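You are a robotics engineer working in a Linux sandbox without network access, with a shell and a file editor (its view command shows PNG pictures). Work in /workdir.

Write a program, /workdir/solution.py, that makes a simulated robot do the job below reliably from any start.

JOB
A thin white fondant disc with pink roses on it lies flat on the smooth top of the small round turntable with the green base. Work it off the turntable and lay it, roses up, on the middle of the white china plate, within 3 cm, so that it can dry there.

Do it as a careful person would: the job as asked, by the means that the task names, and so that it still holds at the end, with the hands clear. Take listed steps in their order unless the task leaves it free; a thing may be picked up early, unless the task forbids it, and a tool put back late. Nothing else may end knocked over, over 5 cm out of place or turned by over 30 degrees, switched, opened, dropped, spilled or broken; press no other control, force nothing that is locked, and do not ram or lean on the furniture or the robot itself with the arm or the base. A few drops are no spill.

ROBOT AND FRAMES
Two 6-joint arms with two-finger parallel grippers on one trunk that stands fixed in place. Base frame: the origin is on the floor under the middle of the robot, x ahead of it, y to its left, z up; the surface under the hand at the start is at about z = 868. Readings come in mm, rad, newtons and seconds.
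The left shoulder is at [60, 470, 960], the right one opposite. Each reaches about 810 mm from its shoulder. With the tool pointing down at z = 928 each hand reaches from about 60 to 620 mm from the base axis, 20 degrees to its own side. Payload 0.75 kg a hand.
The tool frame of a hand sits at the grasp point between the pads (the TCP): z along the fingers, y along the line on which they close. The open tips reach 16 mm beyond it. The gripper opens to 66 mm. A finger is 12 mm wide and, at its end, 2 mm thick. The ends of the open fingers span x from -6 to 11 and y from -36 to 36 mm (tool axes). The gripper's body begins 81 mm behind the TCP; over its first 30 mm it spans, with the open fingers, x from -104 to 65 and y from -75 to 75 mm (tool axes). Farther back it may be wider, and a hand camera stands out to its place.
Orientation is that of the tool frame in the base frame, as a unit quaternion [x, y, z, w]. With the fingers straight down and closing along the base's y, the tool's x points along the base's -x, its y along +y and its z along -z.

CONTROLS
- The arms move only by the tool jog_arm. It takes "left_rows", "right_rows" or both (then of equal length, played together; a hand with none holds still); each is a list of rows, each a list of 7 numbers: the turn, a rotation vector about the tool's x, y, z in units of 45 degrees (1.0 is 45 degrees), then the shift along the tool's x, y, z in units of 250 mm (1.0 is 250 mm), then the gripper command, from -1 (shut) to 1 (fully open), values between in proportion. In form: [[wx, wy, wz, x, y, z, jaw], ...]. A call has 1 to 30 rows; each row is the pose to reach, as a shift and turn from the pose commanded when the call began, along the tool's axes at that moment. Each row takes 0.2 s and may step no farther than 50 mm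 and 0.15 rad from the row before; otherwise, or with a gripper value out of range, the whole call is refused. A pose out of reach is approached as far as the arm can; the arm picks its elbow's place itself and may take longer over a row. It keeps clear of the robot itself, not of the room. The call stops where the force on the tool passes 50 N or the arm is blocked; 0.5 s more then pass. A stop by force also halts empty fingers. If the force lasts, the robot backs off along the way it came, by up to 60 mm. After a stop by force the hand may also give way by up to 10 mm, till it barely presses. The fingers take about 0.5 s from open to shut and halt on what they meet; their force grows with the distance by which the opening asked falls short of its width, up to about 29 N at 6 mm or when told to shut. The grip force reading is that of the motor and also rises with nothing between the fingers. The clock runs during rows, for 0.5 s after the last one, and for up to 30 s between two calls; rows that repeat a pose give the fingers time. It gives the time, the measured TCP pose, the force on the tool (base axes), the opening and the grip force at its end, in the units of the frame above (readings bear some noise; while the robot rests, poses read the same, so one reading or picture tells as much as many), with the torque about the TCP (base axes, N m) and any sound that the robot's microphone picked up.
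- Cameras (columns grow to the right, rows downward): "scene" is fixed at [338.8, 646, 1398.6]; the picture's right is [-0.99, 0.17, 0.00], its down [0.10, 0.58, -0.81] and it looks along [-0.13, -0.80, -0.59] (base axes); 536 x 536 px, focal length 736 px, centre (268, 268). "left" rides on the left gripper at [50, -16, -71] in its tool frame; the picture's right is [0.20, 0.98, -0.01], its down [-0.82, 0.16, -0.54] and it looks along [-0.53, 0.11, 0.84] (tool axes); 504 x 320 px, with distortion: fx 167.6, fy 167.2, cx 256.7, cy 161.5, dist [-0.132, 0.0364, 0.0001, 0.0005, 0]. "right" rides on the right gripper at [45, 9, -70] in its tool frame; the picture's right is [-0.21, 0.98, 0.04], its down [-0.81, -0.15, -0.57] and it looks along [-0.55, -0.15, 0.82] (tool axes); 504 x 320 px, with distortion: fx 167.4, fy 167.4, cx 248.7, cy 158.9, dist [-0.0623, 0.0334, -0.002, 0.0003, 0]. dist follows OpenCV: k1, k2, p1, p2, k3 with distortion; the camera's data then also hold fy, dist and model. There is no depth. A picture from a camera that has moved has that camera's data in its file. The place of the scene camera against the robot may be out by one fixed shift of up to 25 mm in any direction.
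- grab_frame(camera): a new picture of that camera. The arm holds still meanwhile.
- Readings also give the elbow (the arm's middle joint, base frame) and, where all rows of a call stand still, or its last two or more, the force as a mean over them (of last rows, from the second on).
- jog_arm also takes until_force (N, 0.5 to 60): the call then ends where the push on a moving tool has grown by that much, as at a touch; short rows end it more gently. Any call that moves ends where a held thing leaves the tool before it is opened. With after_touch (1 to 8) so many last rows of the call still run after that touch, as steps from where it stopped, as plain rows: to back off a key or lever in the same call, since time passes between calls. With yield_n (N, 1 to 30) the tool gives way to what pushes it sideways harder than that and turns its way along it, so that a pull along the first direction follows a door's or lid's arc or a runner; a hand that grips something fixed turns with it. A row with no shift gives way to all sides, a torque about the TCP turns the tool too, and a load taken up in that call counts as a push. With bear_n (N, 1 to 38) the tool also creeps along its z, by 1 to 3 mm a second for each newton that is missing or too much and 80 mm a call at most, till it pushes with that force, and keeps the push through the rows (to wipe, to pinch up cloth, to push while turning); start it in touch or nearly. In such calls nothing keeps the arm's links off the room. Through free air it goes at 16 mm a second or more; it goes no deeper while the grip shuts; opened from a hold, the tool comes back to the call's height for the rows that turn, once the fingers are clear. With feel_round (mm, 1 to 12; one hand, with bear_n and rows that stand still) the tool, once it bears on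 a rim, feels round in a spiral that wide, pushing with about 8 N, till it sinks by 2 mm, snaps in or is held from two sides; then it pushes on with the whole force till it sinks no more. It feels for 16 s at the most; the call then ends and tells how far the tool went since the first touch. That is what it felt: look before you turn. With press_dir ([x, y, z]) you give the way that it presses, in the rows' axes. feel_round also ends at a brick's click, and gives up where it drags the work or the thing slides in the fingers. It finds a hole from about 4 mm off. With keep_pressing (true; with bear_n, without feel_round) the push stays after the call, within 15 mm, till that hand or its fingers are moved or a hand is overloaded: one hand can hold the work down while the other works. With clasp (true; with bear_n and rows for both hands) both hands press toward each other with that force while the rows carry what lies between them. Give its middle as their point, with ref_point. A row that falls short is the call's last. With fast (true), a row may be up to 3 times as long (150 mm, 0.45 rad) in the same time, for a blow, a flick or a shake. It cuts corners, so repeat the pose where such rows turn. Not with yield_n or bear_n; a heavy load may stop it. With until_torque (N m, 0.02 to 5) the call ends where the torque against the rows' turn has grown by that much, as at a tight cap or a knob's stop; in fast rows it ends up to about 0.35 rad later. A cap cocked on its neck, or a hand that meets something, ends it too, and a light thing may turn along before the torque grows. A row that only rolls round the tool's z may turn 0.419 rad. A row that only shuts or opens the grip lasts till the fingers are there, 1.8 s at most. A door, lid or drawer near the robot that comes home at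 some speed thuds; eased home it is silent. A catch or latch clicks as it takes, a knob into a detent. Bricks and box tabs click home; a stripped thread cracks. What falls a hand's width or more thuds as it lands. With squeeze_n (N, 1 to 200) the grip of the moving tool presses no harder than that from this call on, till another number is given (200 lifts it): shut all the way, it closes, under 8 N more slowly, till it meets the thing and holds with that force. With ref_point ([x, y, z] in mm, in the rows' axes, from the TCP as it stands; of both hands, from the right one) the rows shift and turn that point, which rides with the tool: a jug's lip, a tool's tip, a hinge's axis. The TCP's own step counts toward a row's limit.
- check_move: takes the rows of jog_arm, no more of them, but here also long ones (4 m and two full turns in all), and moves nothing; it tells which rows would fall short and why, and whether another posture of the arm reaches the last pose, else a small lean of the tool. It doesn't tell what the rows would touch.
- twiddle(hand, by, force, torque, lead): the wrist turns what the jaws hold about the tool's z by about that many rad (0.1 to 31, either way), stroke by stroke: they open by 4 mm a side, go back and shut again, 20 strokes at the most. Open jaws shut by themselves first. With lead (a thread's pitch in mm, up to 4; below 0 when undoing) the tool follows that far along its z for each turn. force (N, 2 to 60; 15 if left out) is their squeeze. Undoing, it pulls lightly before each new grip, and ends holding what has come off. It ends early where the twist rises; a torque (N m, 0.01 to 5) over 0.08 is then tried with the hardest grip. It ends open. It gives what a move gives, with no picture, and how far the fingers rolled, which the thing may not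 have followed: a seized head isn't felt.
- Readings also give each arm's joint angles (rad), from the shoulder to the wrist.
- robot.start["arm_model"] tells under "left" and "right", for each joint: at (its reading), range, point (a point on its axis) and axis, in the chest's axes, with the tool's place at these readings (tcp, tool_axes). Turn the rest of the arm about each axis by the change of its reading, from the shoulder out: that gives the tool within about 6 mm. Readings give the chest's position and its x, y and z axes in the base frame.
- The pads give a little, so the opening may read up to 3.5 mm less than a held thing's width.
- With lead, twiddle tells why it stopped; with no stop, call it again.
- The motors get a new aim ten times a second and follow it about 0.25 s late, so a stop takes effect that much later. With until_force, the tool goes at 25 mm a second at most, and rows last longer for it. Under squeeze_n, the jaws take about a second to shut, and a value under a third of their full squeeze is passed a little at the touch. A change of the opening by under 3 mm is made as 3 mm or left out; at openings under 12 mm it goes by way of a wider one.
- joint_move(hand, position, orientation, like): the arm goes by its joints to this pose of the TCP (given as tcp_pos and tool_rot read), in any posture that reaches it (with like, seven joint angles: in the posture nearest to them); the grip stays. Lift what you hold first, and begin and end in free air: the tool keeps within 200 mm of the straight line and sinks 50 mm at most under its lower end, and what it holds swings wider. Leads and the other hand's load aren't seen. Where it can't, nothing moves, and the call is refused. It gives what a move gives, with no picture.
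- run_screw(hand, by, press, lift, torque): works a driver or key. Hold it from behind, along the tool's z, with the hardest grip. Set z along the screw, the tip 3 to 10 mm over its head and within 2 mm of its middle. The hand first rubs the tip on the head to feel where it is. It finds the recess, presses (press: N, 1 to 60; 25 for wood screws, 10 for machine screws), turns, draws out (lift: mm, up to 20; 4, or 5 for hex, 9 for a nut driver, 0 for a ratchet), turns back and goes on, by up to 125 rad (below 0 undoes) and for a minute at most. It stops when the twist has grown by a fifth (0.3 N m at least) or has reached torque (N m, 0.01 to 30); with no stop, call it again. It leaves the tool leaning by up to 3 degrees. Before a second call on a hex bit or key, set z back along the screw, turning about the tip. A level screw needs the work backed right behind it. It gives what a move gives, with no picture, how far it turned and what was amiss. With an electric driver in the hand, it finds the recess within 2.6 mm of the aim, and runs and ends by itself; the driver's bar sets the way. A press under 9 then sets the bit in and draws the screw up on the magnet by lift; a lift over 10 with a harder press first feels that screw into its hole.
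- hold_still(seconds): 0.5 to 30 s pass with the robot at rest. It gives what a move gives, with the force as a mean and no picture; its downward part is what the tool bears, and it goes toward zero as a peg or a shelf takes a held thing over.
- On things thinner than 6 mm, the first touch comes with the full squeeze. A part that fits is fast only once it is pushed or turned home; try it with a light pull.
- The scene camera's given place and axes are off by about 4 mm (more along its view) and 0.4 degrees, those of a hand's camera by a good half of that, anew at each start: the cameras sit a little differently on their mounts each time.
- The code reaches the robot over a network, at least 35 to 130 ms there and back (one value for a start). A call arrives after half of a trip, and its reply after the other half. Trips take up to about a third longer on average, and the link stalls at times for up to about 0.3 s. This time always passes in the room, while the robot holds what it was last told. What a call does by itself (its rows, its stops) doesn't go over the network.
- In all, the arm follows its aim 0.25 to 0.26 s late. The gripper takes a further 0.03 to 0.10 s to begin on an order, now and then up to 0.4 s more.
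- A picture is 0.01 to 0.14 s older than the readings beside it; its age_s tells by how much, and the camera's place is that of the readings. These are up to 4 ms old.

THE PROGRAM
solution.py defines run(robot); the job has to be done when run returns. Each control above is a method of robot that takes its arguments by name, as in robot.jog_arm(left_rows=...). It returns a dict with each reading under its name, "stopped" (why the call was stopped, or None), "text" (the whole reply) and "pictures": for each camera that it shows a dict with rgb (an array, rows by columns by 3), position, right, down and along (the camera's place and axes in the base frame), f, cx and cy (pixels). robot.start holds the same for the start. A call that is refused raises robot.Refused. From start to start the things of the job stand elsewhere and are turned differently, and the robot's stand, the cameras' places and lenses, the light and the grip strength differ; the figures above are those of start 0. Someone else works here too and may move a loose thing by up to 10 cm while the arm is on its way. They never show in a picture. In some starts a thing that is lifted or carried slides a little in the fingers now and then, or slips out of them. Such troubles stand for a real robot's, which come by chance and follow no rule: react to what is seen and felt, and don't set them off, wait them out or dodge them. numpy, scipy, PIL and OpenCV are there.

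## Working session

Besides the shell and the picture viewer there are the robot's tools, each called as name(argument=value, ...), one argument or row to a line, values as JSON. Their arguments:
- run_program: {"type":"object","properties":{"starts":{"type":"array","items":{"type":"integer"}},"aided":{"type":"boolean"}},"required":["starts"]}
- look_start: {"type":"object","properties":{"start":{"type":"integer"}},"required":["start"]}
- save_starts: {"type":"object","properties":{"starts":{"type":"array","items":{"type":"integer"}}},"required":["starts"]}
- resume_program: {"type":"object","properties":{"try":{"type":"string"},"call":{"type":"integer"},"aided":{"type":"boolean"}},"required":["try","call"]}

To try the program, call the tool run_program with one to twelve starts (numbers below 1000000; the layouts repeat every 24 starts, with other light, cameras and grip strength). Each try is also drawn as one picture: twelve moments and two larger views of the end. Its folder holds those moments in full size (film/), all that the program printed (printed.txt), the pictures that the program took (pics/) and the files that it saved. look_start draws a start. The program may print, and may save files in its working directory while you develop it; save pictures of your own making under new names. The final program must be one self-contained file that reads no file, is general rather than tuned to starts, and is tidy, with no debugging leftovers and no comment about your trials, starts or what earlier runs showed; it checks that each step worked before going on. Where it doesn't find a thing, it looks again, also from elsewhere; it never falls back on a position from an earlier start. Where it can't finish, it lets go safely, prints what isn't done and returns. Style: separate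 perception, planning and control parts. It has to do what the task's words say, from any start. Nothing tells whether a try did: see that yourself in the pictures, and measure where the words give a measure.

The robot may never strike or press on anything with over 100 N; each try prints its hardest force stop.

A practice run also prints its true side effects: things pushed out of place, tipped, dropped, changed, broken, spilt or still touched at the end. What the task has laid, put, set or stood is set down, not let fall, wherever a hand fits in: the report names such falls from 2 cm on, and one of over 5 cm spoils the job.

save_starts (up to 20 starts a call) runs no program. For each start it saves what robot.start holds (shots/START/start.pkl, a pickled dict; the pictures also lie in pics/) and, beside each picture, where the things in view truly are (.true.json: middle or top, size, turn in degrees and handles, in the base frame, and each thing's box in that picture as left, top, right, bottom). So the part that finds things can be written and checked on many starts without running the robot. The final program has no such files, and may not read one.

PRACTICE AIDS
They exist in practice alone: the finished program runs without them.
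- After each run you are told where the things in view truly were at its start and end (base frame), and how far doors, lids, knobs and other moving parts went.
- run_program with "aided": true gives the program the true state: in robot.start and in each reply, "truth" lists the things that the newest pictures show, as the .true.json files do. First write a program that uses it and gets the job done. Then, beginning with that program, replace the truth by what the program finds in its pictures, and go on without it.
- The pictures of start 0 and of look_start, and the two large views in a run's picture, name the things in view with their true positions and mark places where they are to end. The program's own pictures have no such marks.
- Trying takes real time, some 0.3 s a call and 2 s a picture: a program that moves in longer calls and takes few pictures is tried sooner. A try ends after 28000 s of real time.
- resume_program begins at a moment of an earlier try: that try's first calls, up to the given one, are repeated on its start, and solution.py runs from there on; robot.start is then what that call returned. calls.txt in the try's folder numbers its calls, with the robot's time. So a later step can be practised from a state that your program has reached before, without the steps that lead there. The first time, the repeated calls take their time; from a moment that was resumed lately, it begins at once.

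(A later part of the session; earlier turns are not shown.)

run_program(
  starts=[300,301,302,303,304,305,306,307,308,309,310,311],
)

```text
start 300: the program ran to its end; ended at 174 s after 172 calls; force stops 0; side effects: none; picture: runs/024_start300/film.png
truly, at the start (base frame, mm): pink rose topper middle [422.0, -118.0, 826.0], turned 109.0 degrees; side plate middle [357.0, 107.0, 790.0], turned 145.0 degrees; turntable plate middle [393.0, -130.0, 819.0], turned to 0.0 degrees (shut 0.0, open 360.0); icing turntable middle [393.0, -130.0, 798.0], turned -91.0 degrees; part-painted topper middle [566.0, 110.0, 783.0], turned -114.0 degrees; green liner brush middle [577.0, -241.0, 785.0], turned -178.0 degrees; orange wash brush middle [582.0, -283.0, 785.0], turned 178.0 degrees; purple paintbrush middle [609.0, -3.0, 785.0], turned -58.0 degrees; plain topper middle [626.0, 51.0, 783.0], turned -87.0 degrees; pink dusting brush middle [587.0, -325.0, 785.0], turned 174.0 degrees; paint palette middle [679.0, 185.0, 788.0], turned -91.0 degrees; gold dust pan middle [693.0, -125.0, 787.0], turned -100.0 degrees
truly, at the end (base frame, mm): pink rose topper middle [360.0, 107.0, 789.0], turned 170.0 degrees; side plate middle [357.0, 107.0, 790.0], turned 145.0 degrees; turntable plate middle [393.0, -130.0, 819.0], turned to 5.7 degrees (shut 0.0, open 360.0); icing turntable middle [393.0, -130.0, 798.0], turned -91.0 degrees; part-painted topper middle [566.0, 110.0, 783.0], turned -114.0 degrees; plain topper middle [626.0, 51.0, 783.0], turned -87.0 degrees; paint palette middle [679.0, 185.0, 788.0], turned -91.0 degrees; green liner brush middle [577.0, -241.0, 785.0], turned -178.0 degrees; pink lid middle [737.0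, 39.0, 812.0], turned -64.0 degrees; gel colour pot middle [737.0, 39.0, 798.0], turned -64.0 degrees; gold dust pan middle [693.0, -125.0, 787.0], turned -100.0 degrees; green lid middle [733.0, -35.0, 812.0], turned -127.0 degrees
truly, parts that move: turntable plate turns from 0 (shut) to 360 (open) degrees: 0 at the start, -3.4 to 7.3 on the way, 5.7 at the end
Setback: the fingertips did not come to stand beside the disc
Setback: the disc did not go along with the fingertips
The disc lies on the middle of the plate.

start 301: the program ran to its end; ended at 114 s after 104 calls; force stops 0; side effects: none; picture: runs/024_start301/film.png
truly, at the start (base frame, mm): pink rose topper middle [426.0, -156.0, 815.0], turned -108.0 degrees; side plate middle [443.0, 61.0, 779.0], turned 112.0 degrees; turntable plate middle [450.0, -174.0, 809.0], turned to 0.0 degrees (shut 0.0, open 360.0); icing turntable middle [450.0, -174.0, 787.0], turned -84.0 degrees; part-painted topper middle [614.0, 78.0, 772.0], turned -68.0 degrees; paint palette middle [657.0, 185.0, 777.0], turned -93.0 degrees; washing-up liquid middle [653.0, -169.0, 870.0], turned 160.0 degrees; fondant lump middle [570.0, 377.0, 780.0]; green liner brush middle [646.0, -261.0, 774.0], turned -171.0 degrees; plain topper middle [684.0, 44.0, 772.0], turned -36.0 degrees; purple paintbrush middle [648.0, -22.0, 774.0], turned -51.0 degrees; orange wash brush middle [655.0, -302.0, 774.0], turned -175.0 degrees; stick dish middle [684.0, 361.0, 774.0], turned -85.0 degrees; pink dusting brush middle [665.0, -343.0, 774.0], turned -179.0 degrees; fondant rolling pin middle [599.0, 469.0, 782.0], turned 99.0 degrees; pink lid middle [764.0, 32.0, 800.0], turned -107.0 degrees
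truly, at the end (base frame, mm): pink rose topper middle [445.0, 60.0, 778.0], turned -108.0 degrees; side plate middle [443.0, 61.0, 779.0], turned 112.0 degrees; turntable plate middle [450.0, -174.0, 809.0], turned to 3.7 degrees (shut 0.0, open 360.0); icing turntable middle [450.0, -174.0, 787.0], turned -84.0 degrees; part-painted topper middle [614.0, 78.0, 772.0], turned -68.0 degrees; purple paintbrush middle [648.0, -22.0, 774.0], turned -51.0 degrees; plain topper middle [684.0, 44.0, 772.0], turned -36.0 degrees; paint palette middle [657.0, 185.0, 777.0], turned -93.0 degrees; washing-up liquid middle [653.0, -169.0, 870.0], turned 160.0 degrees; pink lid middle [764.0, 32.0, 800.0], turned -107.0 degrees; gel colour pot middle [764.0, 32.0, 786.0], turned -107.0 degrees; green liner brush middle [646.0, -261.0, 774.0], turned -171.0 degrees; fondant lump middle [570.0, 377.0, 780.0]; gold dust pan middle [745.0, -115.0, 776.0], turned -92.0 degrees; green lid middle [795.0, -25.0, 800.0], turned -69.0 degrees; gel colour pot middle [795.0, -25.0, 786.0], turned -69.0 degrees
truly, parts that move: turntable plate turns from 0 (shut) to 360 (open) degrees: 0 at the start, 0 to 4 on the way, 3.7 at the end
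Setback: the disc is not where it was expected
The disc lies on the middle of the plate.

start 302: the program ran to its end; ended at 91 s after 90 calls; force stops 0; side effects: none; picture: runs/024_start302/film.png
truly, at the start (base frame, mm): pink rose topper middle [463.0, -385.0, 1012.0], turned 142.0 degrees; side plate middle [427.0, -170.0, 966.0], turned 167.0 degrees; turntable plate middle [469.0, -386.0, 1004.0], turned to 0.0 degrees (shut 0.0, open 360.0); icing turntable middle [469.0, -386.0, 976.0], turned -96.0 degrees; washing-up liquid middle [429.0, -596.0, 1081.0], turned 12.0 degrees
truly, at the end (base frame, mm): pink rose topper middle [431.0, -171.0, 964.0], turned 156.0 degrees; side plate middle [427.0, -170.0, 966.0], turned 167.0 degrees; turntable plate middle [469.0, -386.0, 1004.0], turned to 1.7 degrees (shut 0.0, open 360.0); icing turntable middle [469.0, -386.0, 976.0], turned -96.0 degrees; part-painted topper middle [713.0, -152.0, 958.0], turned -93.0 degrees; purple paintbrush middle [724.0, -266.0, 959.0], turned -63.0 degrees; bag of flour middle [678.0, -415.0, 1065.0], turned 85.0 degrees; washing-up liquid middle [429.0, -596.0, 1081.0], turned 12.0 degrees; plain topper middle [786.0, -222.0, 958.0], turned -118.0 degrees
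truly, parts that move: turntable plate turns from 0 (shut) to 360 (open) degrees: 0 at the start, 0 to 1.7 on the way, 1.7 at the end
The disc lies on the middle of the plate.

start 303: the program ran to its end; ended at 121 s after 114 calls; force stops 0; side effects: none; picture: runs/024_start303/film.png
truly, at the start (base frame, mm): pink rose topper middle [388.0, -136.0, 825.0], turned -95.0 degrees; side plate middle [432.0, 125.0, 784.0], turned -103.0 degrees; turntable plate middle [420.0, -120.0, 817.0], turned to 0.0 degrees (shut 0.0, open 360.0); icing turntable middle [420.0, -120.0, 793.0], turned -95.0 degrees; green liner brush middle [604.0, -246.0, 779.0], turned 178.0 degrees; orange wash brush middle [606.0, -290.0, 779.0], turned 174.0 degrees; pink dusting brush middle [608.0, -334.0, 779.0], turned 170.0 degrees; washing-up liquid middle [490.0, 481.0, 876.0], turned -6.0 degrees; gold dust pan middle [732.0, -158.0, 781.0], turned -67.0 degrees; cupcake middle [548.0, -511.0, 805.0]; paint palette middle [709.0, 192.0, 782.0], turned -73.0 degrees; fondant lump middle [650.0, 422.0, 786.0]
truly, at the end (base frame, mm): pink rose topper middle [435.0, 122.0, 783.0], turned -29.0 degrees; side plate middle [432.0, 125.0, 784.0], turned -103.0 degrees; turntable plate middle [420.0, -120.0, 817.0], turned to 1.3 degrees (shut 0.0, open 360.0); icing turntable middle [420.0, -120.0, 793.0], turned -95.0 degrees; part-painted topper middle [636.0, 105.0, 777.0], turned -102.0 degrees; purple paintbrush middle [652.0, -2.0, 779.0], turned -61.0 degrees; plain topper middle [685.0, 27.0, 777.0], turned -95.0 degrees; paint palette middle [709.0, 192.0, 782.0], turned -73.0 degrees; green liner brush middle [604.0, -246.0, 779.0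], turned 178.0 degrees; pink lid middle [769.0, 23.0, 806.0], turned -68.0 degrees; gel colour pot middle [769.0, 23.0, 792.0], turned -68.0 degrees; gold dust pan middle [732.0, -158.0, 781.0], turned -67.0 degrees; yellow lid middle [785.0, -71.0, 806.0], turned -59.0 degrees; washing-up liquid middle [490.0, 481.0, 876.0], turned -6.0 degrees; gel colour pot middle [785.0, -71.0, 792.0], turned -59.0 degrees; orange wash brush middle [606.0, -290.0, 779.0], turned 174.0 degrees
truly, parts that move: turntable plate turns from 0 (shut) to 360 (open) degrees: 0 at the start, 0 to 1.3 on the way, 1.3 at the end
The disc lies on the middle of the plate.

start 304: the program ran to its end; ended at 125 s after 117 calls; force stops 0; side effects: none; picture: runs/024_start304/film.png
truly, at the start (base frame, mm): pink rose topper middle [410.0, -192.0, 956.0], turned -98.0 degrees; side plate middle [408.0, 40.0, 913.0], turned -44.0 degrees; turntable plate middle [391.0, -226.0, 948.0], turned to -0.0 degrees (shut 0.0, open 360.0); icing turntable middle [391.0, -226.0, 922.0], turned -94.0 degrees; green liner brush middle [578.0, -353.0, 907.0], turned 179.0 degrees; orange wash brush middle [580.0, -397.0, 907.0], turned 175.0 degrees; pink dusting brush middle [582.0, -442.0, 907.0], turned 171.0 degrees; purple paintbrush middle [625.0, -105.0, 907.0], turned -61.0 degrees; part-painted topper middle [643.0, -35.0, 905.0], turned -94.0 degrees; plain topper middle [702.0, -122.0, 905.0], turned -97.0 degrees
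truly, at the end (base frame, mm): pink rose topper middle [412.0, 39.0, 911.0], turned -78.0 degrees; side plate middle [408.0, 40.0, 913.0], turned -44.0 degrees; turntable plate middle [391.0, -226.0, 948.0], turned to 4.2 degrees (shut 0.0, open 360.0); icing turntable middle [391.0, -226.0, 922.0], turned -94.0 degrees; part-painted topper middle [643.0, -35.0, 905.0], turned -94.0 degrees; purple paintbrush middle [625.0, -105.0, 907.0], turned -61.0 degrees; paint palette middle [710.0, 87.0, 910.0], turned -94.0 degrees; pink lid middle [754.0, -38.0, 938.0], turned -145.0 degrees; gel colour pot middle [754.0, -38.0, 922.0], turned -145.0 degrees; fondant lump middle [619.0, 323.0, 914.0]
truly, parts that move: turntable plate turns from 0 (shut) to 360 (open) degrees: -0 at the start, -0 to 4.6 on the way, 4.2 at the end
The disc lies on the middle of the plate.

start 305: the program ran to its end; ended at 112 s after 104 calls; force stops 0; side effects: none; picture: runs/024_start305/film.png
truly, at the start (base frame, mm): pink rose topper middle [420.0, -88.0, 931.0], turned -168.0 degrees; side plate middle [359.0, 132.0, 889.0], turned -7.0 degrees; turntable plate middle [405.0, -72.0, 923.0], turned to 0.0 degrees (shut 0.0, open 360.0); icing turntable middle [405.0, -72.0, 898.0], turned -84.0 degrees; green liner brush middle [607.0, -163.0, 882.0], turned -171.0 degrees; orange wash brush middle [616.0, -205.0, 882.0], turned -175.0 degrees; part-painted topper middle [557.0, 197.0, 881.0], turned -87.0 degrees; purple paintbrush middle [611.0, 84.0, 882.0], turned -51.0 degrees; pink dusting brush middle [626.0, -248.0, 882.0], turned -179.0 degrees; plain topper middle [661.0, 142.0, 881.0], turned -119.0 degrees; cupcake middle [599.0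, -431.0, 908.0]; paint palette middle [655.0, 318.0, 886.0], turned -127.0 degrees
truly, at the end (base frame, mm): pink rose topper middle [366.0, 136.0, 887.0], turned -136.0 degrees; side plate middle [359.0, 132.0, 889.0], turned -7.0 degrees; turntable plate middle [405.0, -72.0, 923.0], turned to 1.0 degrees (shut 0.0, open 360.0); icing turntable middle [405.0, -72.0, 898.0], turned -84.0 degrees; part-painted topper middle [557.0, 197.0, 881.0], turned -87.0 degrees; purple paintbrush middle [611.0, 84.0, 882.0], turned -51.0 degrees; plain topper middle [661.0, 142.0, 881.0], turned -119.0 degrees; green liner brush middle [607.0, -163.0, 882.0], turned -171.0 degrees; orange wash brush middle [616.0, -205.0, 882.0], turned -175.0 degrees; paint palette middle [655.0, 318.0, 886.0], turned -127.0 degrees
truly, parts that move: turntable plate turns from 0 (shut) to 360 (open) degrees: 0 at the start, -0.3 to 1 on the way, 1 at the end
Setback: the disc is not where it was expected
The disc lies on the middle of the plate.

start 306: the program ran to its end; ended at 100 s after 90 calls; force stops 0; side effects: none; picture: runs/024_start306/film.png
truly, at the start (base frame, mm): pink rose topper middle [417.0, -168.0, 1033.0], turned -90.0 degrees; side plate middle [475.0, 121.0, 985.0], turned -63.0 degrees; turntable plate middle [434.0, -149.0, 1024.0], turned to -0.0 degrees (shut 0.0, open 360.0); icing turntable middle [434.0, -149.0, 995.0], turned -95.0 degrees; green liner brush middle [639.0, -292.0, 977.0], turned 178.0 degrees; orange wash brush middle [640.0, -341.0, 977.0], turned 174.0 degrees; washing-up liquid middle [621.0, 313.0, 1100.0], turned -42.0 degrees; pink dusting brush middle [642.0, -390.0, 977.0], turned 170.0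 degrees; part-painted topper middle [670.0, 110.0, 976.0], turned -77.0 degrees
truly, at the end (base frame, mm): pink rose topper middle [476.0, 122.0, 983.0], turned -45.0 degrees; side plate middle [475.0, 121.0, 985.0], turned -63.0 degrees; turntable plate middle [434.0, -149.0, 1024.0], turned to -6.1 degrees (shut 0.0, open 360.0); icing turntable middle [434.0, -149.0, 995.0], turned -95.0 degrees; part-painted topper middle [670.0, 110.0, 976.0], turned -77.0 degrees; purple paintbrush middle [694.0, -18.0, 977.0], turned -62.0 degrees; washing-up liquid middle [621.0, 313.0, 1100.0], turned -42.0 degrees; plain topper middle [755.0, 4.0, 976.0], turned -94.0 degrees; paint palette middle [799.0, 211.0, 982.0], turned -112.0 degrees; green liner brush middle [639.0, -292.0, 977.0], turned 178.0 degrees; gold dust pan middle [819.0, -117.0, 980.0], turned -97.0 degrees; pink lid middle [862.0, 0.0, 1011.0], turned -69.0 degrees; gel colour pot middle [862.0, 0.0, 994.0], turned -69.0 degrees
truly, parts that move: turntable plate turns from 0 (shut) to 360 (open) degrees: -0 at the start, -6.1 to 1.1 on the way, -6.1 at the end
The disc lies on the middle of the plate.

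start 307: the program ran to its end; ended at 98 s after 90 calls; force stops 0; side effects: none; picture: runs/024_start307/film.png
truly, at the start (base frame, mm): pink rose topper middle [382.0, -118.0, 899.0], turned -108.0 degrees; side plate middle [361.0, 101.0, 857.0], turned 98.0 degrees; turntable plate middle [384.0, -118.0, 891.0], turned to -0.0 degrees (shut 0.0, open 360.0); icing turntable middle [384.0, -118.0, 866.0], turned -91.0 degrees; part-painted topper middle [540.0, 125.0, 849.0], turned -140.0 degrees; green liner brush middle [571.0, -232.0, 850.0], turned -178.0 degrees; orange wash brush middle [575.0, -274.0, 850.0], turned 178.0 degrees; purple paintbrush middle [605.0, 10.0, 850.0], turned -58.0 degrees; pink dusting brush middle [579.0, -317.0, 850.0], turned 174.0 degrees; plain topper middle [651.0, 38.0, 849.0], turned -72.0 degrees; paint palette middle [671.0, 211.0, 854.0], turned -101.0 degrees; gold dust pan middle [672.0, -146.0, 854.0], turned -77.0 degrees; fondant lump middle [580.0, 425.0, 857.0]; cupcake middle [531.0, -494.0, 876.0]
truly, at the end (base frame, mm): pink rose topper middle [363.0, 101.0, 855.0], turned -91.0 degrees; side plate middle [361.0, 101.0, 857.0], turned 98.0 degrees; turntable plate middle [384.0, -118.0, 891.0], turned to 3.8 degrees (shut 0.0, open 360.0); icing turntable middle [384.0, -118.0, 866.0], turned -91.0 degrees; part-painted topper middle [540.0, 125.0, 849.0], turned -140.0 degrees; purple paintbrush middle [605.0, 10.0, 850.0], turned -58.0 degrees; plain topper middle [651.0, 38.0, 849.0], turned -72.0 degrees; green liner brush middle [571.0, -232.0, 850.0], turned -178.0 degrees; paint palette middle [671.0, 211.0, 854.0], turned -101.0 degrees; gold dust pan middle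 [672.0, -146.0, 854.0], turned -77.0 degrees; orange wash brush middle [575.0, -274.0, 850.0], turned 178.0 degrees
truly, parts that move: turntable plate turns from 0 (shut) to 360 (open) degrees: -0 at the start, -0 to 4.4 on the way, 3.8 at the end
The disc lies on the middle of the plate.

start 308: the program ran to its end; ended at 93 s after 87 calls; force stops 0; side effects: none; picture: runs/024_start308/film.png
truly, at the start (base frame, mm): pink rose topper middle [409.0, -110.0, 805.0], turned 122.0 degrees; side plate middle [405.0, 98.0, 768.0], turned 60.0 degrees; turntable plate middle [421.0, -128.0, 798.0], turned to 0.0 degrees (shut 0.0, open 360.0); icing turntable middle [421.0, -128.0, 776.0], turned -96.0 degrees; green liner brush middle [597.0, -256.0, 762.0], turned 177.0 degrees; part-painted topper middle [609.0, 102.0, 761.0], turned -138.0 degrees; orange wash brush middle [597.0, -299.0, 762.0], turned 173.0 degrees; pink dusting brush middle [598.0, -342.0, 762.0], turned 169.0 degrees; purple paintbrush middle [651.0, -20.0, 762.0], turned -63.0 degrees; fondant lump middle [661.0, 393.0, 769.0]; paint palette middle [737.0, 179.0, 765.0], turned -71.0 degrees; cupcake middle [535.0, -513.0, 787.0]; gold dust pan middle [736.0, -205.0, 765.0], turned -41.0 degrees
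truly, at the end (base frame, mm): pink rose topper middle [407.0, 100.0, 766.0], turned 174.0 degrees; side plate middle [405.0, 98.0, 768.0], turned 60.0 degrees; turntable plate middle [421.0, -128.0, 798.0], turned to 13.0 degrees (shut 0.0, open 360.0); icing turntable middle [421.0, -128.0, 776.0], turned -96.0 degrees; part-painted topper middle [609.0, 102.0, 761.0], turned -138.0 degrees; purple paintbrush middle [651.0, -20.0, 762.0], turned -63.0 degrees; green liner brush middle [597.0, -256.0, 762.0], turned 177.0 degrees; paint palette middle [737.0, 179.0, 765.0], turned -71.0 degrees; pink lid middle [774.0, 21.0, 789.0], turned -123.0 degrees; orange wash brush middle [597.0, -299.0, 762.0], turned 173.0 degrees; yellow lid middle [773.0, -99.0, 789.0], turned -135.0 degrees
truly, parts that move: turntable plate turns from 0 (shut) to 360 (open) degrees: 0 at the start, 0 to 13 on the way, 13 at the end
The disc lies on the middle of the plate.

start 309: the program ran to its end; ended at 111 s after 99 calls; force stops 0; side effects: none; picture: runs/024_start309/film.png
truly, at the start (base frame, mm): pink rose topper middle [409.0, -130.0, 918.0], turned 167.0 degrees; side plate middle [401.0, 113.0, 876.0], turned 20.0 degrees; turntable plate middle [384.0, -140.0, 911.0], turned to 0.0 degrees (shut 0.0, open 360.0); icing turntable middle [384.0, -140.0, 885.0], turned -91.0 degrees; green liner brush middle [574.0, -254.0, 870.0], turned -178.0 degrees; orange wash brush middle [579.0, -297.0, 870.0], turned 178.0 degrees; pink dusting brush middle [583.0, -341.0, 869.0], turned 174.0 degrees; purple paintbrush middle [607.0, -8.0, 869.0], turned -58.0 degrees; part-painted topper middle [595.0, 89.0, 868.0], turned -91.0 degrees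; plain topper middle [637.0, 23.0, 868.0], turned -91.0 degrees; gold dust pan middle [713.0, -189.0, 872.0], turned -97.0 degrees; yellow lid middle [737.0, -64.0, 900.0], turned -56.0 degrees
truly, at the end (base frame, mm): pink rose topper middle [409.0, 118.0, 874.0], turned -179.0 degrees; side plate middle [401.0, 113.0, 876.0], turned 20.0 degrees; turntable plate middle [384.0, -139.0, 911.0], turned to -1.7 degrees (shut 0.0, open 360.0); icing turntable middle [384.0, -139.0, 885.0], turned -91.0 degrees; part-painted topper middle [595.0, 89.0, 868.0], turned -91.0 degrees; purple paintbrush middle [607.0, -8.0, 869.0], turned -58.0 degrees; plain topper middle [637.0, 23.0, 868.0], turned -91.0 degrees; paint palette middle [684.0, 198.0, 873.0], turned -104.0 degrees; pink lid middle [723.0, 37.0, 900.0], turned -70.0 degrees; gel colour pot middle [723.0, 37.0, 884.0], turned -70.0 degrees; green liner brush middle [574.0, -254.0, 870.0], turned -178.0 degrees; yellow lid middle [737.0, -64.0, 900.0], turned -56.0 degrees; gel colour pot middle [737.0, -64.0, 884.0], turned -56.0 degrees; white lid middle [780.0, 75.0, 900.0], turned -93.0 degrees; gel colour pot middle [780.0, 75.0, 884.0], turned -93.0 degrees; orange wash brush middle [579.0, -297.0, 870.0], turned 178.0 degrees
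truly, parts that move: turntable plate turns from 0 (shut) to 360 (open) degrees: 0 at the start, -1.8 to 0.2 on the way, -1.7 at the end
The disc lies on the middle of the plate.

start 310: the program ran to its end; ended at 118 s after 111 calls; force stops 0; side effects: none; picture: runs/024_start310/film.png
truly, at the start (base frame, mm): pink rose topper middle [436.0, -114.0, 878.0], turned 32.0 degrees; side plate middle [467.0, 92.0, 836.0], turned 36.0 degrees; turntable plate middle [431.0, -133.0, 870.0], turned to 0.0 degrees (shut 0.0, open 360.0); icing turntable middle [431.0, -133.0, 845.0], turned -97.0 degrees; washing-up liquid middle [634.0, 231.0, 935.0], turned -121.0 degrees; part-painted topper middle [633.0, 89.0, 828.0], turned -83.0 degrees; purple paintbrush middle [661.0, -28.0, 830.0], turned -64.0 degrees; green liner brush middle [604.0, -263.0, 830.0], turned 176.0 degrees; orange wash brush middle [604.0, -306.0, 830.0], turned 172.0 degrees; pink dusting brush middle [604.0, -348.0, 830.0], turned 168.0 degrees; plain topper middle [740.0, -7.0, 828.0], turned -130.0 degrees
truly, at the end (base frame, mm): pink rose topper middle [469.0, 91.0, 834.0], turned 48.0 degrees; side plate middle [467.0, 92.0, 836.0], turned 36.0 degrees; turntable plate middle [433.0, -133.0, 870.0], turned to -2.9 degrees (shut 0.0, open 360.0); icing turntable middle [433.0, -133.0, 845.0], turned -96.0 degrees; part-painted topper middle [633.0, 89.0, 828.0], turned -83.0 degrees; purple paintbrush middle [661.0, -28.0, 830.0], turned -64.0 degrees; washing-up liquid middle [634.0, 231.0, 935.0], turned -121.0 degrees; plain topper middle [740.0, -7.0, 828.0], turned -130.0 degrees; green liner brush middle [604.0, -263.0, 830.0], turned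 176.0 degrees; paint palette middle [771.0, 175.0, 833.0], turned -90.0 degrees; gold dust pan middle [751.0, -149.0, 833.0], turned -62.0 degrees; orange wash brush middle [604.0, -306.0, 830.0], turned 172.0 degrees; pink lid middle [815.0, -13.0, 859.0], turned -93.0 degrees; gel colour pot middle [815.0, -13.0, 844.0], turned -93.0 degrees; white lid middle [824.0, 45.0, 859.0], turned -45.0 degrees; gel colour pot middle [824.0, 45.0, 844.0], turned -45.0 degrees
truly, parts that move: turntable plate turns from 0 (shut) to 360 (open) degrees: 0 at the start, -2.9 to 0 on the way, -2.9 at the end
The disc lies on the middle of the plate.

start 311: the program ran to its end; ended at 141 s after 115 calls; force stops 0; side effects: none; picture: runs/024_start311/film.png
truly, at the start (base frame, mm): pink rose topper middle [543.0, -288.0, 942.0], turned -109.0 degrees; side plate middle [494.0, 65.0, 895.0], turned 89.0 degrees; turntable plate middle [548.0, -265.0, 934.0], turned to 0.0 degrees (shut 0.0, open 360.0)
truly, at the end (base frame, mm): pink rose topper middle [500.0, 67.0, 894.0], turned -78.0 degrees; side plate middle [494.0, 65.0, 895.0], turned 89.0 degrees; turntable plate middle [548.0, -265.0, 934.0], turned to 1.3 degrees (shut 0.0, open 360.0); icing turntable middle [548.0, -265.0, 906.0], turned -84.0 degrees; part-painted topper middle [751.0, 11.0, 887.0], turned -84.0 degrees; purple paintbrush middle [775.0, -93.0, 889.0], turned -51.0 degrees; plain topper middle [830.0, -25.0, 887.0], turned -50.0 degrees; paint palette middle [823.0, 149.0, 893.0], turned -89.0 degrees; fondant lump middle [691.0, 363.0, 897.0]
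truly, parts that move: turntable plate turns from 0 (shut) to 360 (open) degrees: 0 at the start, 0 to 1.3 on the way, 1.3 at the end
Setback: the disc is not where it was expected
The disc lies on the middle of the plate.
```

```bash
cd /workdir && cat dev/hooks.py | head -80; for s in 024_start301 024_start305 024_start311 023_start133; do echo == $s; grep -n -B9 -A3 Setback runs/$s/out.txt | cut -c1-200; done
```

```text
# ===== development hooks =====
import sys, pickle, traceback, inspect
np.set_printoptions(precision=1, suppress=True, linewidth=200)
_run = run
class _Rec:
    def __init__(s, robot):
        s.r = robot; s.start = robot.start; s.Refused = robot.Refused; s.log = [('start', {}, robot.start)]; s.T = {}
        s.note(robot.start)
    def note(s, r):
        for t in r.get('truth') or []: s.T[t['name']] = t
    def __getattr__(s, n):
        def f(**k):
            r = getattr(s.r, n)(**k); s.log.append((n, k, r)); s.note(r)
            if r.get('stopped') or any('sound' in k for k in r): print('   !! call', len(s.log) - 1, r.get('stopped'), {k: v for k, v in r.items() if 'sound' in k})
            return r
        return f
_IMS = []
def _ov(job, pic, tag):
    sv = job.survey; im = pic.rgb.astype(np.uint8).copy(); an = np.linspace(0, 2 * np.pi, 30, endpoint=False)
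    for pts, col in ((circle(sv.top, sv.top_radius, an), (0, 0, 255)), (circle(sv.plate, sv.plate_radius, an), (0, 160, 0)), (circle(sv.disc, sv.disc_radius, an[::2]), (255, 120, 0)), (fingertips(job.hand, job.arm.gap), (255, 0, 0))):
        for p in pic.project(pts[pic.shows(pts)]): cv2.circle(im, tuple((p * 16).astype(int)), 14, col, -1, cv2.LINE_AA, 4)
    cv2.putText(im, tag, (4, 14), 0, 0.5, (255, 255, 0), 1); cv2.imwrite('ov_%s.jpg' % tag, im[..., ::-1], [1, 92])
def _who():
    return '/'.join([f.function for f in inspect.stack()[2:6] if f.function not in ('next_step', 'do', 'run', '_look', '_mv', 'glance')][::-1][-2:])
def _hook(rec):
    info = []; pics = []
    G = globals(); m0 = measure_marks; c0 = Survey._fit; l0 = Job.look; p0 = Job.picture; v0 = Job.move; g0 = Arm.grip
    def mm(*a):
        r = m0(*a); info.append('m%d' % len(r.numbers) if r.noise < 1 else 'mc'); return r
    def cc(s, *a):
        r = c0(s, *a); n = [len(x.angles) for x in r]; info.append('(%d %d %d)' % (n[0], n[1], sum(n[2:]))); return r
    def pic(s, cam):
        p = p0(s, cam); pics.append((p, '%03d%s' % (len(rec.log) - 1, cam[0]))); info.append('|'); return p
    def _look(s, *a, **k):
        info.clear(); pics.clear(); h0 = s.hand.place - s.survey.top
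        r = l0(s, *a, **k); sv = s.survey; T = rec.T
        for p, tag in pics: _ov(s, p, tag)
        x = ''
        if 'pink rose topper' in T and 'turntable plate' in T:
            d = T['pink rose topper']; t = T['turntable plate']
            x = 'TRUE d%s tilt %s top%s spin %s' % (np.array(d['centre']) - t['centre'], d['tilt'], t['centre'][:2], t['now'])
        print('%3d look %-14s' % (len(rec.log) - 1, _who()[-14:]), ''.join(sorted(x[0] for x in r.by_hand)).ljust(3), sv.rest, 'd', (sv.disc - sv.top)[:2], 'oh%.1f' % sv.overhang, 'tip%.1f' % s.tip_height(), 'corr', s.hand.place - sv.top - h0, ' '.join(info), x)
        return r
    def _mv(s, pose, *a, **k):
        v0(s, pose, *a, **k); print('%3d move %-14s' % (len(rec.log) - 1, _who()[-14:]), pose.place - s.survey.top, 'err', s.hand.place - pose.place, 'gap', s.arm.gap)
    def gr(s, gap, **k):
        g0(s, gap, **k); print('%3d grip' % (len(rec.log) - 1), gap, '->', s.gap, rec.log[-1][2][s.side + '_gripper_force'])
    def wrap(n):
        f = G[n]
        def w(*a, **k):
            r = f(*a, **k)
            if inspect.stack()[1].function != 'effort': print('   ', n, k, (round(float(r[0]), 2), r[1] and (round(np.degrees(r[1].heading)), round(np.degrees(r[1].pitch)), r[1].flip, r[1].bend)) if isinstance(r, tuple) else r if r is None else (r[:, 0] * 10, r[:, 2] * 10))
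            return r
        G[n] = w
    for n in ('plan_grasp', 'plan_laying', 'plan_raking'): wrap(n)
    G['measure_marks'] = mm; Survey._fit = cc; Job.look = _look; Job.picture = pic; Job.move = _mv; Arm.grip = gr
    i0 = Job.__init__
    def init(s, r): i0(s, r); rec.job = s
    Job.__init__ = init
def run(robot):
    out = sys.stdout; sys.stdout = open('out.txt', 'w'); rec = _Rec(robot); _hook(rec)
    try: _run(rec)
    except Exception: traceback.print_exc(file=sys.stdout)
    sv = rec.job.survey
    if sv: print('END top', sv.top, 'R%.1f' % sv.top_radius, 'plate', sv.plate, 'R%.1f' % sv.plate_radius, 'disc', sv.disc, 'r%.1f' % sv.disc_radius, 'mount', sv.belief['mount'], 'calls', len(rec.log))
    sys.stdout.close(); sys.stdout = out
    pickle.dump(rec.log, open('log.pkl', 'wb'))
    print(''.join(l for l in open('out.txt') if l[:3] in ('Set', 'Not', 'The', 'Tra') or '!!' in l)[-700:])
== 024_start301
2-  5 move k_around/reach [-25.8  17.4 106.4] err [-0.5 -0.1  0.5] gap 65.9
3-  7 look r>/look_around dpt top d [-24.6  17.8] oh-10.6 tip107.8 corr [ 1.7 -2.2  2. ] | m5 (72 36 0) | m5 (44 59 62) 
4-  8 move k_around/reach [-15.4  17.8  57.6] err [0.9 1.2 0.4] gap 65.9
5- 10 look r>/look_around dpt top d [-24.5  18. ] oh-10.7 tip58.5 corr [ 0.7 -0.4  1.6] | m4 (72 28 0) | m10 (29 59 72) 
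6-    plan_grasp {'raked': False} (0.57, (-7, 27, -1, 1))
7-    plan_raking {} (array([-9.4, -2.8, -2.1]), array([ 2. ,  0.6, -9.8]))
8- 11 grip 27.770136569197376 -> 28.1 0.1
9- 12 move ke/feel_ground [16. 30. 25.] err [ 0.7  0.1 -0.1] gap 28.1
10- 14 look ke/feel_ground dpt top d [-2.7 -2.6] oh-37.5 tip24.7 corr [-0.2  0.2  0.8] | (72 7 0) | m10 (21 48 69) (0 0 0) (21 48 69) 
11:Setback: the disc is not where it was expected
12- 15 move back_off/shift [10.5 28.5 55.1] err [1.9 1.2 2.5] gap 28.1
13- 16 move back_off/shift [12.4 29.7 65. ] err [-1.5 -1.5 -2.8] gap 28.1
14- 18 look find_disc      dpt top d [-2.6 -2.7] oh-37.6 tip60.8 corr [-0.2  0.2 -0.3] | m3 (72 18 0) | m10 (38 62 76) 
== 024_start305
3-  7 look r>/look_around dpt top d [ 14.8 -15.7] oh-24.9 tip103.6 corr [ 2.2 -2.7 -2.3] | m5 (50 40 0) | m10 (9 43 50) 
4-  8 move k_around/reach [ 23.9 -15.7  57.4] err [ 0.7 -0.6  0.8] gap 65.9
5- 10 look r>/look_around dt  top d [ 14.8 -15.7] oh-24.9 tip56.8 corr [-0.3 -0.2 -0.3] | m4 (50 32 0) | m10 (0 36 49) 
6-    plan_grasp {'raked': False} (0.7, (0, 27, -1, 1))
7-    plan_raking {} (array([-6.7,  7.1, -2.1]), array([ 1.4, -1.5, -9.8]))
8-    plan_raking {} (array([-6.7,  7.1, -2.1]), array([ 1.4, -1.5, -9.8]))
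9- 11 grip 29.154344808401323 -> 29.2 0.0
10- 12 move ke/feel_ground [ 43.2 -44.8  25. ] err [ 0.4  0.8 -0.2] gap 29.2
11- 14 look ke/feel_ground t   top d [-13.7  11.8] oh-28.3 tip24.3 corr [-0.1  1.1  0.6] | m5 (50 32 0) (0 0 0) (50 32 0) | (0 31 40) 
12:Setback: the disc is not where it was expected
13- 15 move back_off/shift [ 39.  -38.   54.7] err [0.3 0.  0.2] gap 29.2
14- 16 move back_off/shift [ 39.3 -38.   65. ] err [ 0.1  0.7 -0.1] gap 29.2
15- 18 look find_disc      t   top d [-13.6  11.8] oh-28.3 tip64.1 corr [0.  1.5 0.3] | m5 (50 40 0) | (0 34 49) 
== 024_start311
7- 14 look r>/look_around dt  top d [ -4.9 -20.5] oh-25.9 tip109.2 corr [-5.1  8.8  3.7] | m5 (66 39 0) | m10 (0 53 65) 
8- 15 move k_around/reach [  4.2 -20.5  57.5] err [ 0.8  1.3 -1.9] gap 66.0
9- 17 look r>/look_around dt  top d [ -5.  -20.9] oh-26.7 tip63.0 corr [-3.2  0.2  8.4] | m5 (66 37 0) | m10 (0 45 61) 
10-    plan_grasp {'raked': False} (0.73, (0, 27, -1, 1))
11-    plan_raking {} (array([ 2.3,  9.5, -2.1]), array([-0.5, -2. , -9.8]))
12-    plan_raking {} (array([ 2.3,  9.5, -2.1]), array([-0.5, -2. , -9.8]))
13- 18 grip 30.011109697796268 -> 30.0 0.0
14- 20 move ke/feel_ground [-15.6 -61.6  25. ] err [1.2 0.7 0.9] gap 30.0
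15- 22 look ke/feel_ground t   top d [16.2 -2.2] oh-32.0 tip28.5 corr [-4.3  0.2  3.7] | m5 (66 39 0) (0 0 0) (66 39 0) | (0 32 42) 
16:Setback: the disc is not where it was expected
17- 23 move back_off/shift [-17.4 -54.6  58.9] err [ 0.6 -0.9 -0.3] gap 30.0
18- 24 move back_off/shift [-16.8 -55.5  65. ] err [0.6 0.4 0.2] gap 30.0
19- 26 look find_disc      t   top d [16.4 -2.1] oh-32.3 tip63.0 corr [ 0.8  0.6 -1.1] | m5 (66 39 0) | (0 31 42) 
== 023_start133
4-  8 move k_around/reach [-25.9  18.4 106.4] err [-0.9 -1.1  0.4] gap 66.1
5- 10 look r>/look_around dpt top d [-24.8  18.5] oh-11.2 tip105.2 corr [-0.5 -0.5 -0.4] | m10 (69 41 0) | m8 (26 62 63) 
6- 11 move k_around/reach [-15.6  18.5  57.4] err [ 0.2 -0.4  0.5] gap 66.1
7- 13 look r>/look_around dpt top d [-24.7  18.4] oh-11.3 tip56.9 corr [ 1.2 -0.9  0. ] | m10 (66 38 0) | m10 (15 69 67) 
8-    plan_grasp {'raked': False} (0.51, (-7, 27, -1, 1))
9-    plan_raking {} (array([-9.4, -2.8, -2.1]), array([ 2. ,  0.6, -9.8]))
10- 14 grip 28.227731781182552 -> 28.1 0.0
11- 15 move ke/feel_ground [16.6 30.6 25. ] err [1.2 0.4 1.2] gap 28.1
12- 17 look ke/feel_ground dt  top d [0.3 0.7] oh-41.3 tip25.5 corr [0.7 0.5 0.3] | (44 27 0) (0 27 0) m10 (44 27 0) (0 0 0) (44 27 0) | m10 (0 38 56) 
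13:Setback: the disc is not where it was expected
14- 18 move back_off/shift [12.5 29.7 55.8] err [ 0.8 -1.2 -1.5] gap 28.1
15- 19 move back_off/shift [13.4 28.6 65. ] err [-0.4  0.   0.6] gap 28.1
16- 21 look find_disc      dpt top d [0.2 0.6] oh-41.3 tip64.6 corr [-0.7  0.1  0.1] | m10 (60 38 0) | m10 (20 51 67) 
```

```bash
cd /workdir && sed -n 1,95p runs/024_start300/out.txt | cut -c1-150
```

```text
  4 look find_disc      dpt top d [30.  11.9] oh-14.1 tip178.4 corr [-14.9 -13.  -43.9] | m10 (69 41 0) | m5 (49 58 61) 
  5 move k_around/reach [ 28.7  11.9 106.3] err [-2.  -0.2  1.1] gap 66.1
  7 look r>/look_around dpt top d [29.7 11.8] oh-14.2 tip104.2 corr [-1.4 -6.  -1.9] | m10 (69 34 0) | m10 (20 49 60) 
  8 move k_around/reach [38.8 11.8 57.3] err [1.1 1.3 1. ] gap 66.1
 10 look r>/look_around dpt top d [29.8 11.9] oh-14.1 tip56.9 corr [ 0.4 -0.4 -0.4] | m10 (69 13 0) | m10 (10 40 48) 
    plan_grasp {'raked': False} (2.85, (-42, 27, -1, 1))
    plan_raking {} (array([-9.1, -3.6, -2.1]), array([ 1.9,  0.8, -9.8]))
    plan_raking {} (array([-9.1, -3.6, -2.1]), array([ 1.9,  0.8, -9.8]))
 11 grip 28.216330376734987 -> 28.0 0.0
 12 move ke/feel_ground [-7.5 -3.5 25. ] err [ 1.9  1.1 -1.5] gap 28.0
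 14 look ke/feel_ground dt  top d [29.7 11.8] oh-14.2 tip22.4 corr [-0.7  0.5  0.1] | m10 (68 20 0) | m7 (0 37 65) 
 15 move ke/feel_ground [-7.6 -3.6  9. ] err [ 0.1 -0.2 -1.1] gap 28.0
 17 look ke/feel_ground dt  top d [29.8 11.8] oh-14.1 tip6.6 corr [ 0.2 -0.1 -0.3] | m10 (68 16 0) | m7 (0 34 51) 
 20 look ke/feel_ground dt  top d [29.8 11.5] oh-14.0 tip-0.5 corr [ 0.6 -0.4 -0.1] | m10 (69 13 0) | m7 (0 33 39) 
 23 look ke/feel_ground dt  top d [29.5 11.4] oh-13.8 tip-1.7 corr [ 0.4  0.2 -0.9] | m10 (69 13 0) | m7 (0 34 41) 
 26 look ke/feel_ground dt  top d [29.1 11.3] oh-13.6 tip-2.5 corr [ 0.7  0.  -0.8] | m10 (69 13 0) | m7 (0 35 39) 
 29 look ke/feel_ground dt  top d [28.7 11.1] oh-13.5 tip-3.5 corr [ 0.7 -0.1 -0.9] | m10 (69 13 0) | m7 (0 36 39) 
Setback: the fingertips did not come to stand beside the disc
 30 move back_off/shift [-9.6 -5.1 26.9] err [1.2 1.3 2.7] gap 28.0
 31 move back_off/shift [-8.4 -3.8 65. ] err [-1.7 -1.  -0.8] gap 28.0
 33 look find_disc      dpt top d [28.5 11. ] oh-13.7 tip60.1 corr [-0.3  1.  -3. ] | m10 (69 37 0) | m7 (24 50 76) 
 34 move k_around/reach [ 27.2  11.  105.9] err [-0.5  0.3 -1.6] gap 28.0
 36 look r>/look_around dpt top d [28.3 10.7] oh-13.7 tip100.8 corr [-1.6 -1.7 -2.5] | m10 (70 35 0) | m10 (23 49 58) 
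 37 move k_around/reach [37.5 10.7 57. ] err [-0.3  0.6  0.9] gap 28.0
 39 look r>/look_around dpt top d [28.4 10.7] oh-13.6 tip58.0 corr [ 0.4 -0.4  1.2] | m10 (70 16 0) | m10 (12 42 52) 
    plan_grasp {'raked': False} (2.4, (-35, 27, -1, 1))
    plan_raking {} (array([-9.2, -3.4, -2.1]), array([ 1.9,  0.7, -9.8]))
    plan_raking {} (array([-9.2, -3.4, -2.1]), array([ 1.9,  0.7, -9.8]))
 40 grip 26.85329224190575 -> 28.0 0.1
 41 move ke/feel_ground [-7.7 -3.7 25. ] err [1.5 0.6 2.4] gap 28.0
 43 look ke/feel_ground dpt top d [28.2 10.6] oh-13.7 tip27.4 corr [2.3 1.8 1.1] | m10 (70 27 0) | m7 (13 43 67) 
 44 move ke/feel_ground [-9.6 -3.6  9. ] err [ 1.1 -0.   0.6] gap 28.0
 46 look ke/feel_ground dt  top d [28.2 10.7] oh-13.6 tip9.3 corr [ 0.7 -0.1  0.7] | m10 (69 17 0) | m7 (0 38 55) 
 49 look ke/feel_ground dt  top d [28.2 10.7] oh-13.6 tip-1.9 corr [ 0.3 -0.1  0.3] | m10 (70 15 0) | m7 (0 40 40) 
 52 look ke/feel_ground dt  top d [28.2 10.6] oh-13.5 tip-4.5 corr [ 0.2 -0.1  0.3] | m10 (70 15 0) | m7 (0 41 40) 
 55 look ke/feel_ground dt  top d [26.7 13.9] oh-13.4 tip-4.8 corr [-0.3  0.3  0. ] | m10 (70 14 0) (70 14 0) (70 14 0) | m7 (0 40 40) 
 56 move l_ground/shift [-8.3 -3.6 20.6] err [-0.  -1.8 -0.5] gap 28.0
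 57 move ng_to_rim/rake [66.3 29.4 23. ] err [-0.1 -0.9 -0.7] gap 28.0
 59 look rake/watch     dpt top d [27.6 15.4] oh-14.2 tip20.9 corr [-0.8 -0.3 -0.4] | (68 0 0) | m10 (12 34 16) 
 60 move ng_to_rim/rake [65.9 29.9 10. ] err [ 0.3  1.5 -0. ] gap 28.0
 62 look rake/watch     dpt top d [27.4 15.6] oh-14.3 tip9.3 corr [ 0.2 -0.   0.3] | (68 0 0) | m9 (10 28 16) 
 63 move ng_to_rim/rake [65.7 30.   2.5] err [0.8 1.1 0.4] gap 28.0
 65 look rake/watch     dpt top d [27.3 15.7] oh-14.3 tip2.0 corr [-0.1  0.   0.1] | (68 0 0) | m9 (9 25 14) 
 66 move rake/stroke    [55.5 25.9  2.5] err [0.3 0.9 1.3] gap 28.0
 68 look stroke/watch   dpt top d [24.2 15. ] oh-17.3 tip2.6 corr [-0.5  0.2 -0.2] | (70 0 0) | m10 (10 23 18) 
 69 move rake/stroke    [42.9 19.2  1.7] err [1.3 0.5 1.1] gap 28.0
 71 look stroke/watch   dpt top d [13.2  7.7] oh-30.5 tip1.7 corr [ 0.4 -0.  -0.1] | (69 9 0) | m10 (12 22 24) 
 72 move rake/stroke    [33.5 13.   1.8] err [1.  0.1 0.9] gap 28.0
 74 look stroke/watch   dpt top d [3.6 1.3] oh-42.0 tip1.6 corr [-0.1 -0.1 -0.1] | (68 9 0) | m10 (9 23 29) 
 75 move rake/stroke    [29.9 11.2  1.9] err [ 0.1 -0.5  1. ] gap 28.0
 77 look stroke/watch   dpt top d [-1.2 -1. ] oh-44.3 tip1.9 corr [ 0.6 -0.  -0. ] | (69 10 0) | m10 (7 22 32) 
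 78 move rake/shift     [36.3 12.9  6.9] err [-0.5 -0.8 -0.9] gap 28.0
 79 move rake/shift     [35.8 12.  61. ] err [-0.4 -0.2 -0.1] gap 28.0
    plan_raking {} (array([-7.9,  5.8, -2.1]), array([ 1.7, -1.2, -9.8]))
 80 grip 27.98881588932927 -> 28.0 0.0
 81 move ng_to_rim/rake [ 32.7 -25.9  23. ] err [-1.8 -1.9 -2.5] gap 28.0
 83 look rake/watch     dt  top d [-1.5 -0.9] oh-44.1 tip19.5 corr [-0.4  0.5  0.4] | (69 16 0) | m10 (0 25 35) 
 84 move ng_to_rim/rake [ 32.4 -25.8  10. ] err [-0.6 -0.2 -0.8] gap 28.0
 86 look rake/watch     dt  top d [-1.5 -0.8] oh-44.1 tip8.2 corr [-0.1 -0.2  0. ] | (68 16 0) | m10 (0 19 31) 
 87 move ng_to_rim/rake [ 32.4 -25.7   2.5] err [-0.5  1.1 -1.6] gap 28.0
 89 look rake/watch     dt  top d [-1.5 -0.8] oh-44.1 tip-0.1 corr [-0.2 -0.4  0. ] | (70 21 0) | m10 (0 19 28) 
 90 move rake/stroke    [ 23.6 -19.2   2.5] err [-0.3 -1.4 -0.1] gap 28.0
 92 look stroke/watch   dt  top d [-3.8 -0.5] oh-42.0 tip1.1 corr [-0.3 -0.3 -0.3] | (69 15 0) | m10 (0 21 27) 
 93 move rake/stroke    [ 13.1 -11.5   2.8] err [1.5 2.  3.3] gap 28.0
 95 look stroke/watch   dt  top d [-6.8  4.7] oh-37.5 tip4.8 corr [-0.2  0.3 -0.2] | (70 20 0) | m10 (0 28 31) 
Setback: the disc did not go along with the fingertips
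 96 move back_off/shift [ 9.3 -5.6 35.3] err [-0.5  0.5  0.1] gap 28.0
 97 move back_off/shift [ 8.8 -5.1 65. ] err [-0.2  0.9  0.5] gap 28.0
 99 look find_disc      dt  top d [-6.5  4. ] oh-38.1 tip64.1 corr [ 0.2 -0.  -0.1] | m8 (70 29 0) | m10 (0 41 52) 
100 move k_around/reach [ -7.7   4.  106. ] err [-0.7 -0.2 -1.7] gap 28.0
102 look r>/look_around dpt top d [-6.6  3.8] oh-38.1 tip102.4 corr [ 0.1  0.6 -0.8] | m10 (70 40 0) | m10 (28 59 78) 
103 move k_around/reach [ 2.6  3.8 57.1] err [0.5 0.2 1.1] gap 28.0
105 look r>/look_around dpt top d [-6.6  3.8] oh-38.1 tip57.5 corr [ 0.2 -0.4  0.4] | m10 (68 28 0) | m10 (16 39 60) 
    plan_grasp {'raked': False} (1.89, (-35, 27, -1, 1))
    plan_raking {} (array([-7.9,  5.7, -2.1]), array([ 1.7, -1.2, -9.8]))
106 grip 27.99680015993269 -> 28.0 0.1
107 move ng_to_rim/rake [ 27.6 -20.8  23. ] err [-0.1  0.3  0.5] gap 28.0
109 look rake/watch     dt  top d [-6.4  3.8] oh-38.3 tip23.1 corr [ 0.3 -0.6  0.5] | (69 15 0) | m10 (0 28 35) 
110 move ng_to_rim/rake [ 27.8 -20.7  10. ] err [ 0.8 -0.1  1.7] gap 28.0
112 look rake/watch     dt  top d [-6.2  3.8] oh-38.5 tip10.6 corr [ 0.4 -0.3 -0.1] | (68 14 0) | m10 (0 23 28) 
113 move ng_to_rim/rake [ 28.  -20.8   2.1] err [ 0.1  0.1 -0.3] gap 28.0
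115 look rake/watch     dt  top d [-6.   3.8] oh-38.6 tip0.7 corr [-0.  -0.1 -0. ] | (69 12 0) | m10 (0 23 26) 
116 move rake/stroke    [ 19.  -14.6   2.1] err [-0.1  0.7  0.2] gap 28.0
118 look stroke/watch   dt  top d [-8.4  6.5] oh-35.0 tip0.9 corr [-0.2  0.5 -0.3] | (69 17 0) | m10 (0 27 27) 
119 move rake/stroke    [ 7.2 -6.1  2.2] err [0.4 0.6 0.2] gap 28.0
121 look stroke/watch   dt  top d [-19.2  14.3] oh-21.8 tip1.7 corr [-0.  -0.   0.4] | (69 16 0) | m10 (0 29 28) 
122 move rake/stroke    [-3.6  1.6  1.7] err [0.1 0.4 1. ] gap 28.0
124 look stroke/watch   dt  top d [-30.1  21.6] oh-8.6 tip1.5 corr [ 0.3 -0.4 -0.1] | (69 17 0) | m10 (0 37 30) 
125 move rake/stroke    [-14.3   9.3   1.6] err [ 0.3  0.2 -0.8] gap 28.0
127 look stroke/watch   dt  top d [-40.5  29.1] oh4.2 tip-0.4 corr [ 0.5 -0.6 -0.2] | (68 13 0) | m10 (0 34 23) 
128 move rake/stroke    [-23.1  15.7   2.8] err [-0.4 -0.2  0.1] gap 28.0
130 look stroke/watch   dt  top d [-50.4  35.4] oh15.9 tip1.9 corr [-0.1  0.1  0.1] | (69 15 0) | m10 (0 32 22) 
131 move rake/stroke    [-26.4  18.    2. ] err [-0.3 -1.  -0. ] gap 28.0
133 look stroke/watch   dt  top d [-53.4  36.9] oh19.1 tip0.9 corr [ 0.1 -0.1 -0.1] | (69 16 0) | m10 (0 30 23) 
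134 move rake/shift     [-21.7  13.4   5.9] err [ 1.8 -1.4  0.2] gap 28.0
```

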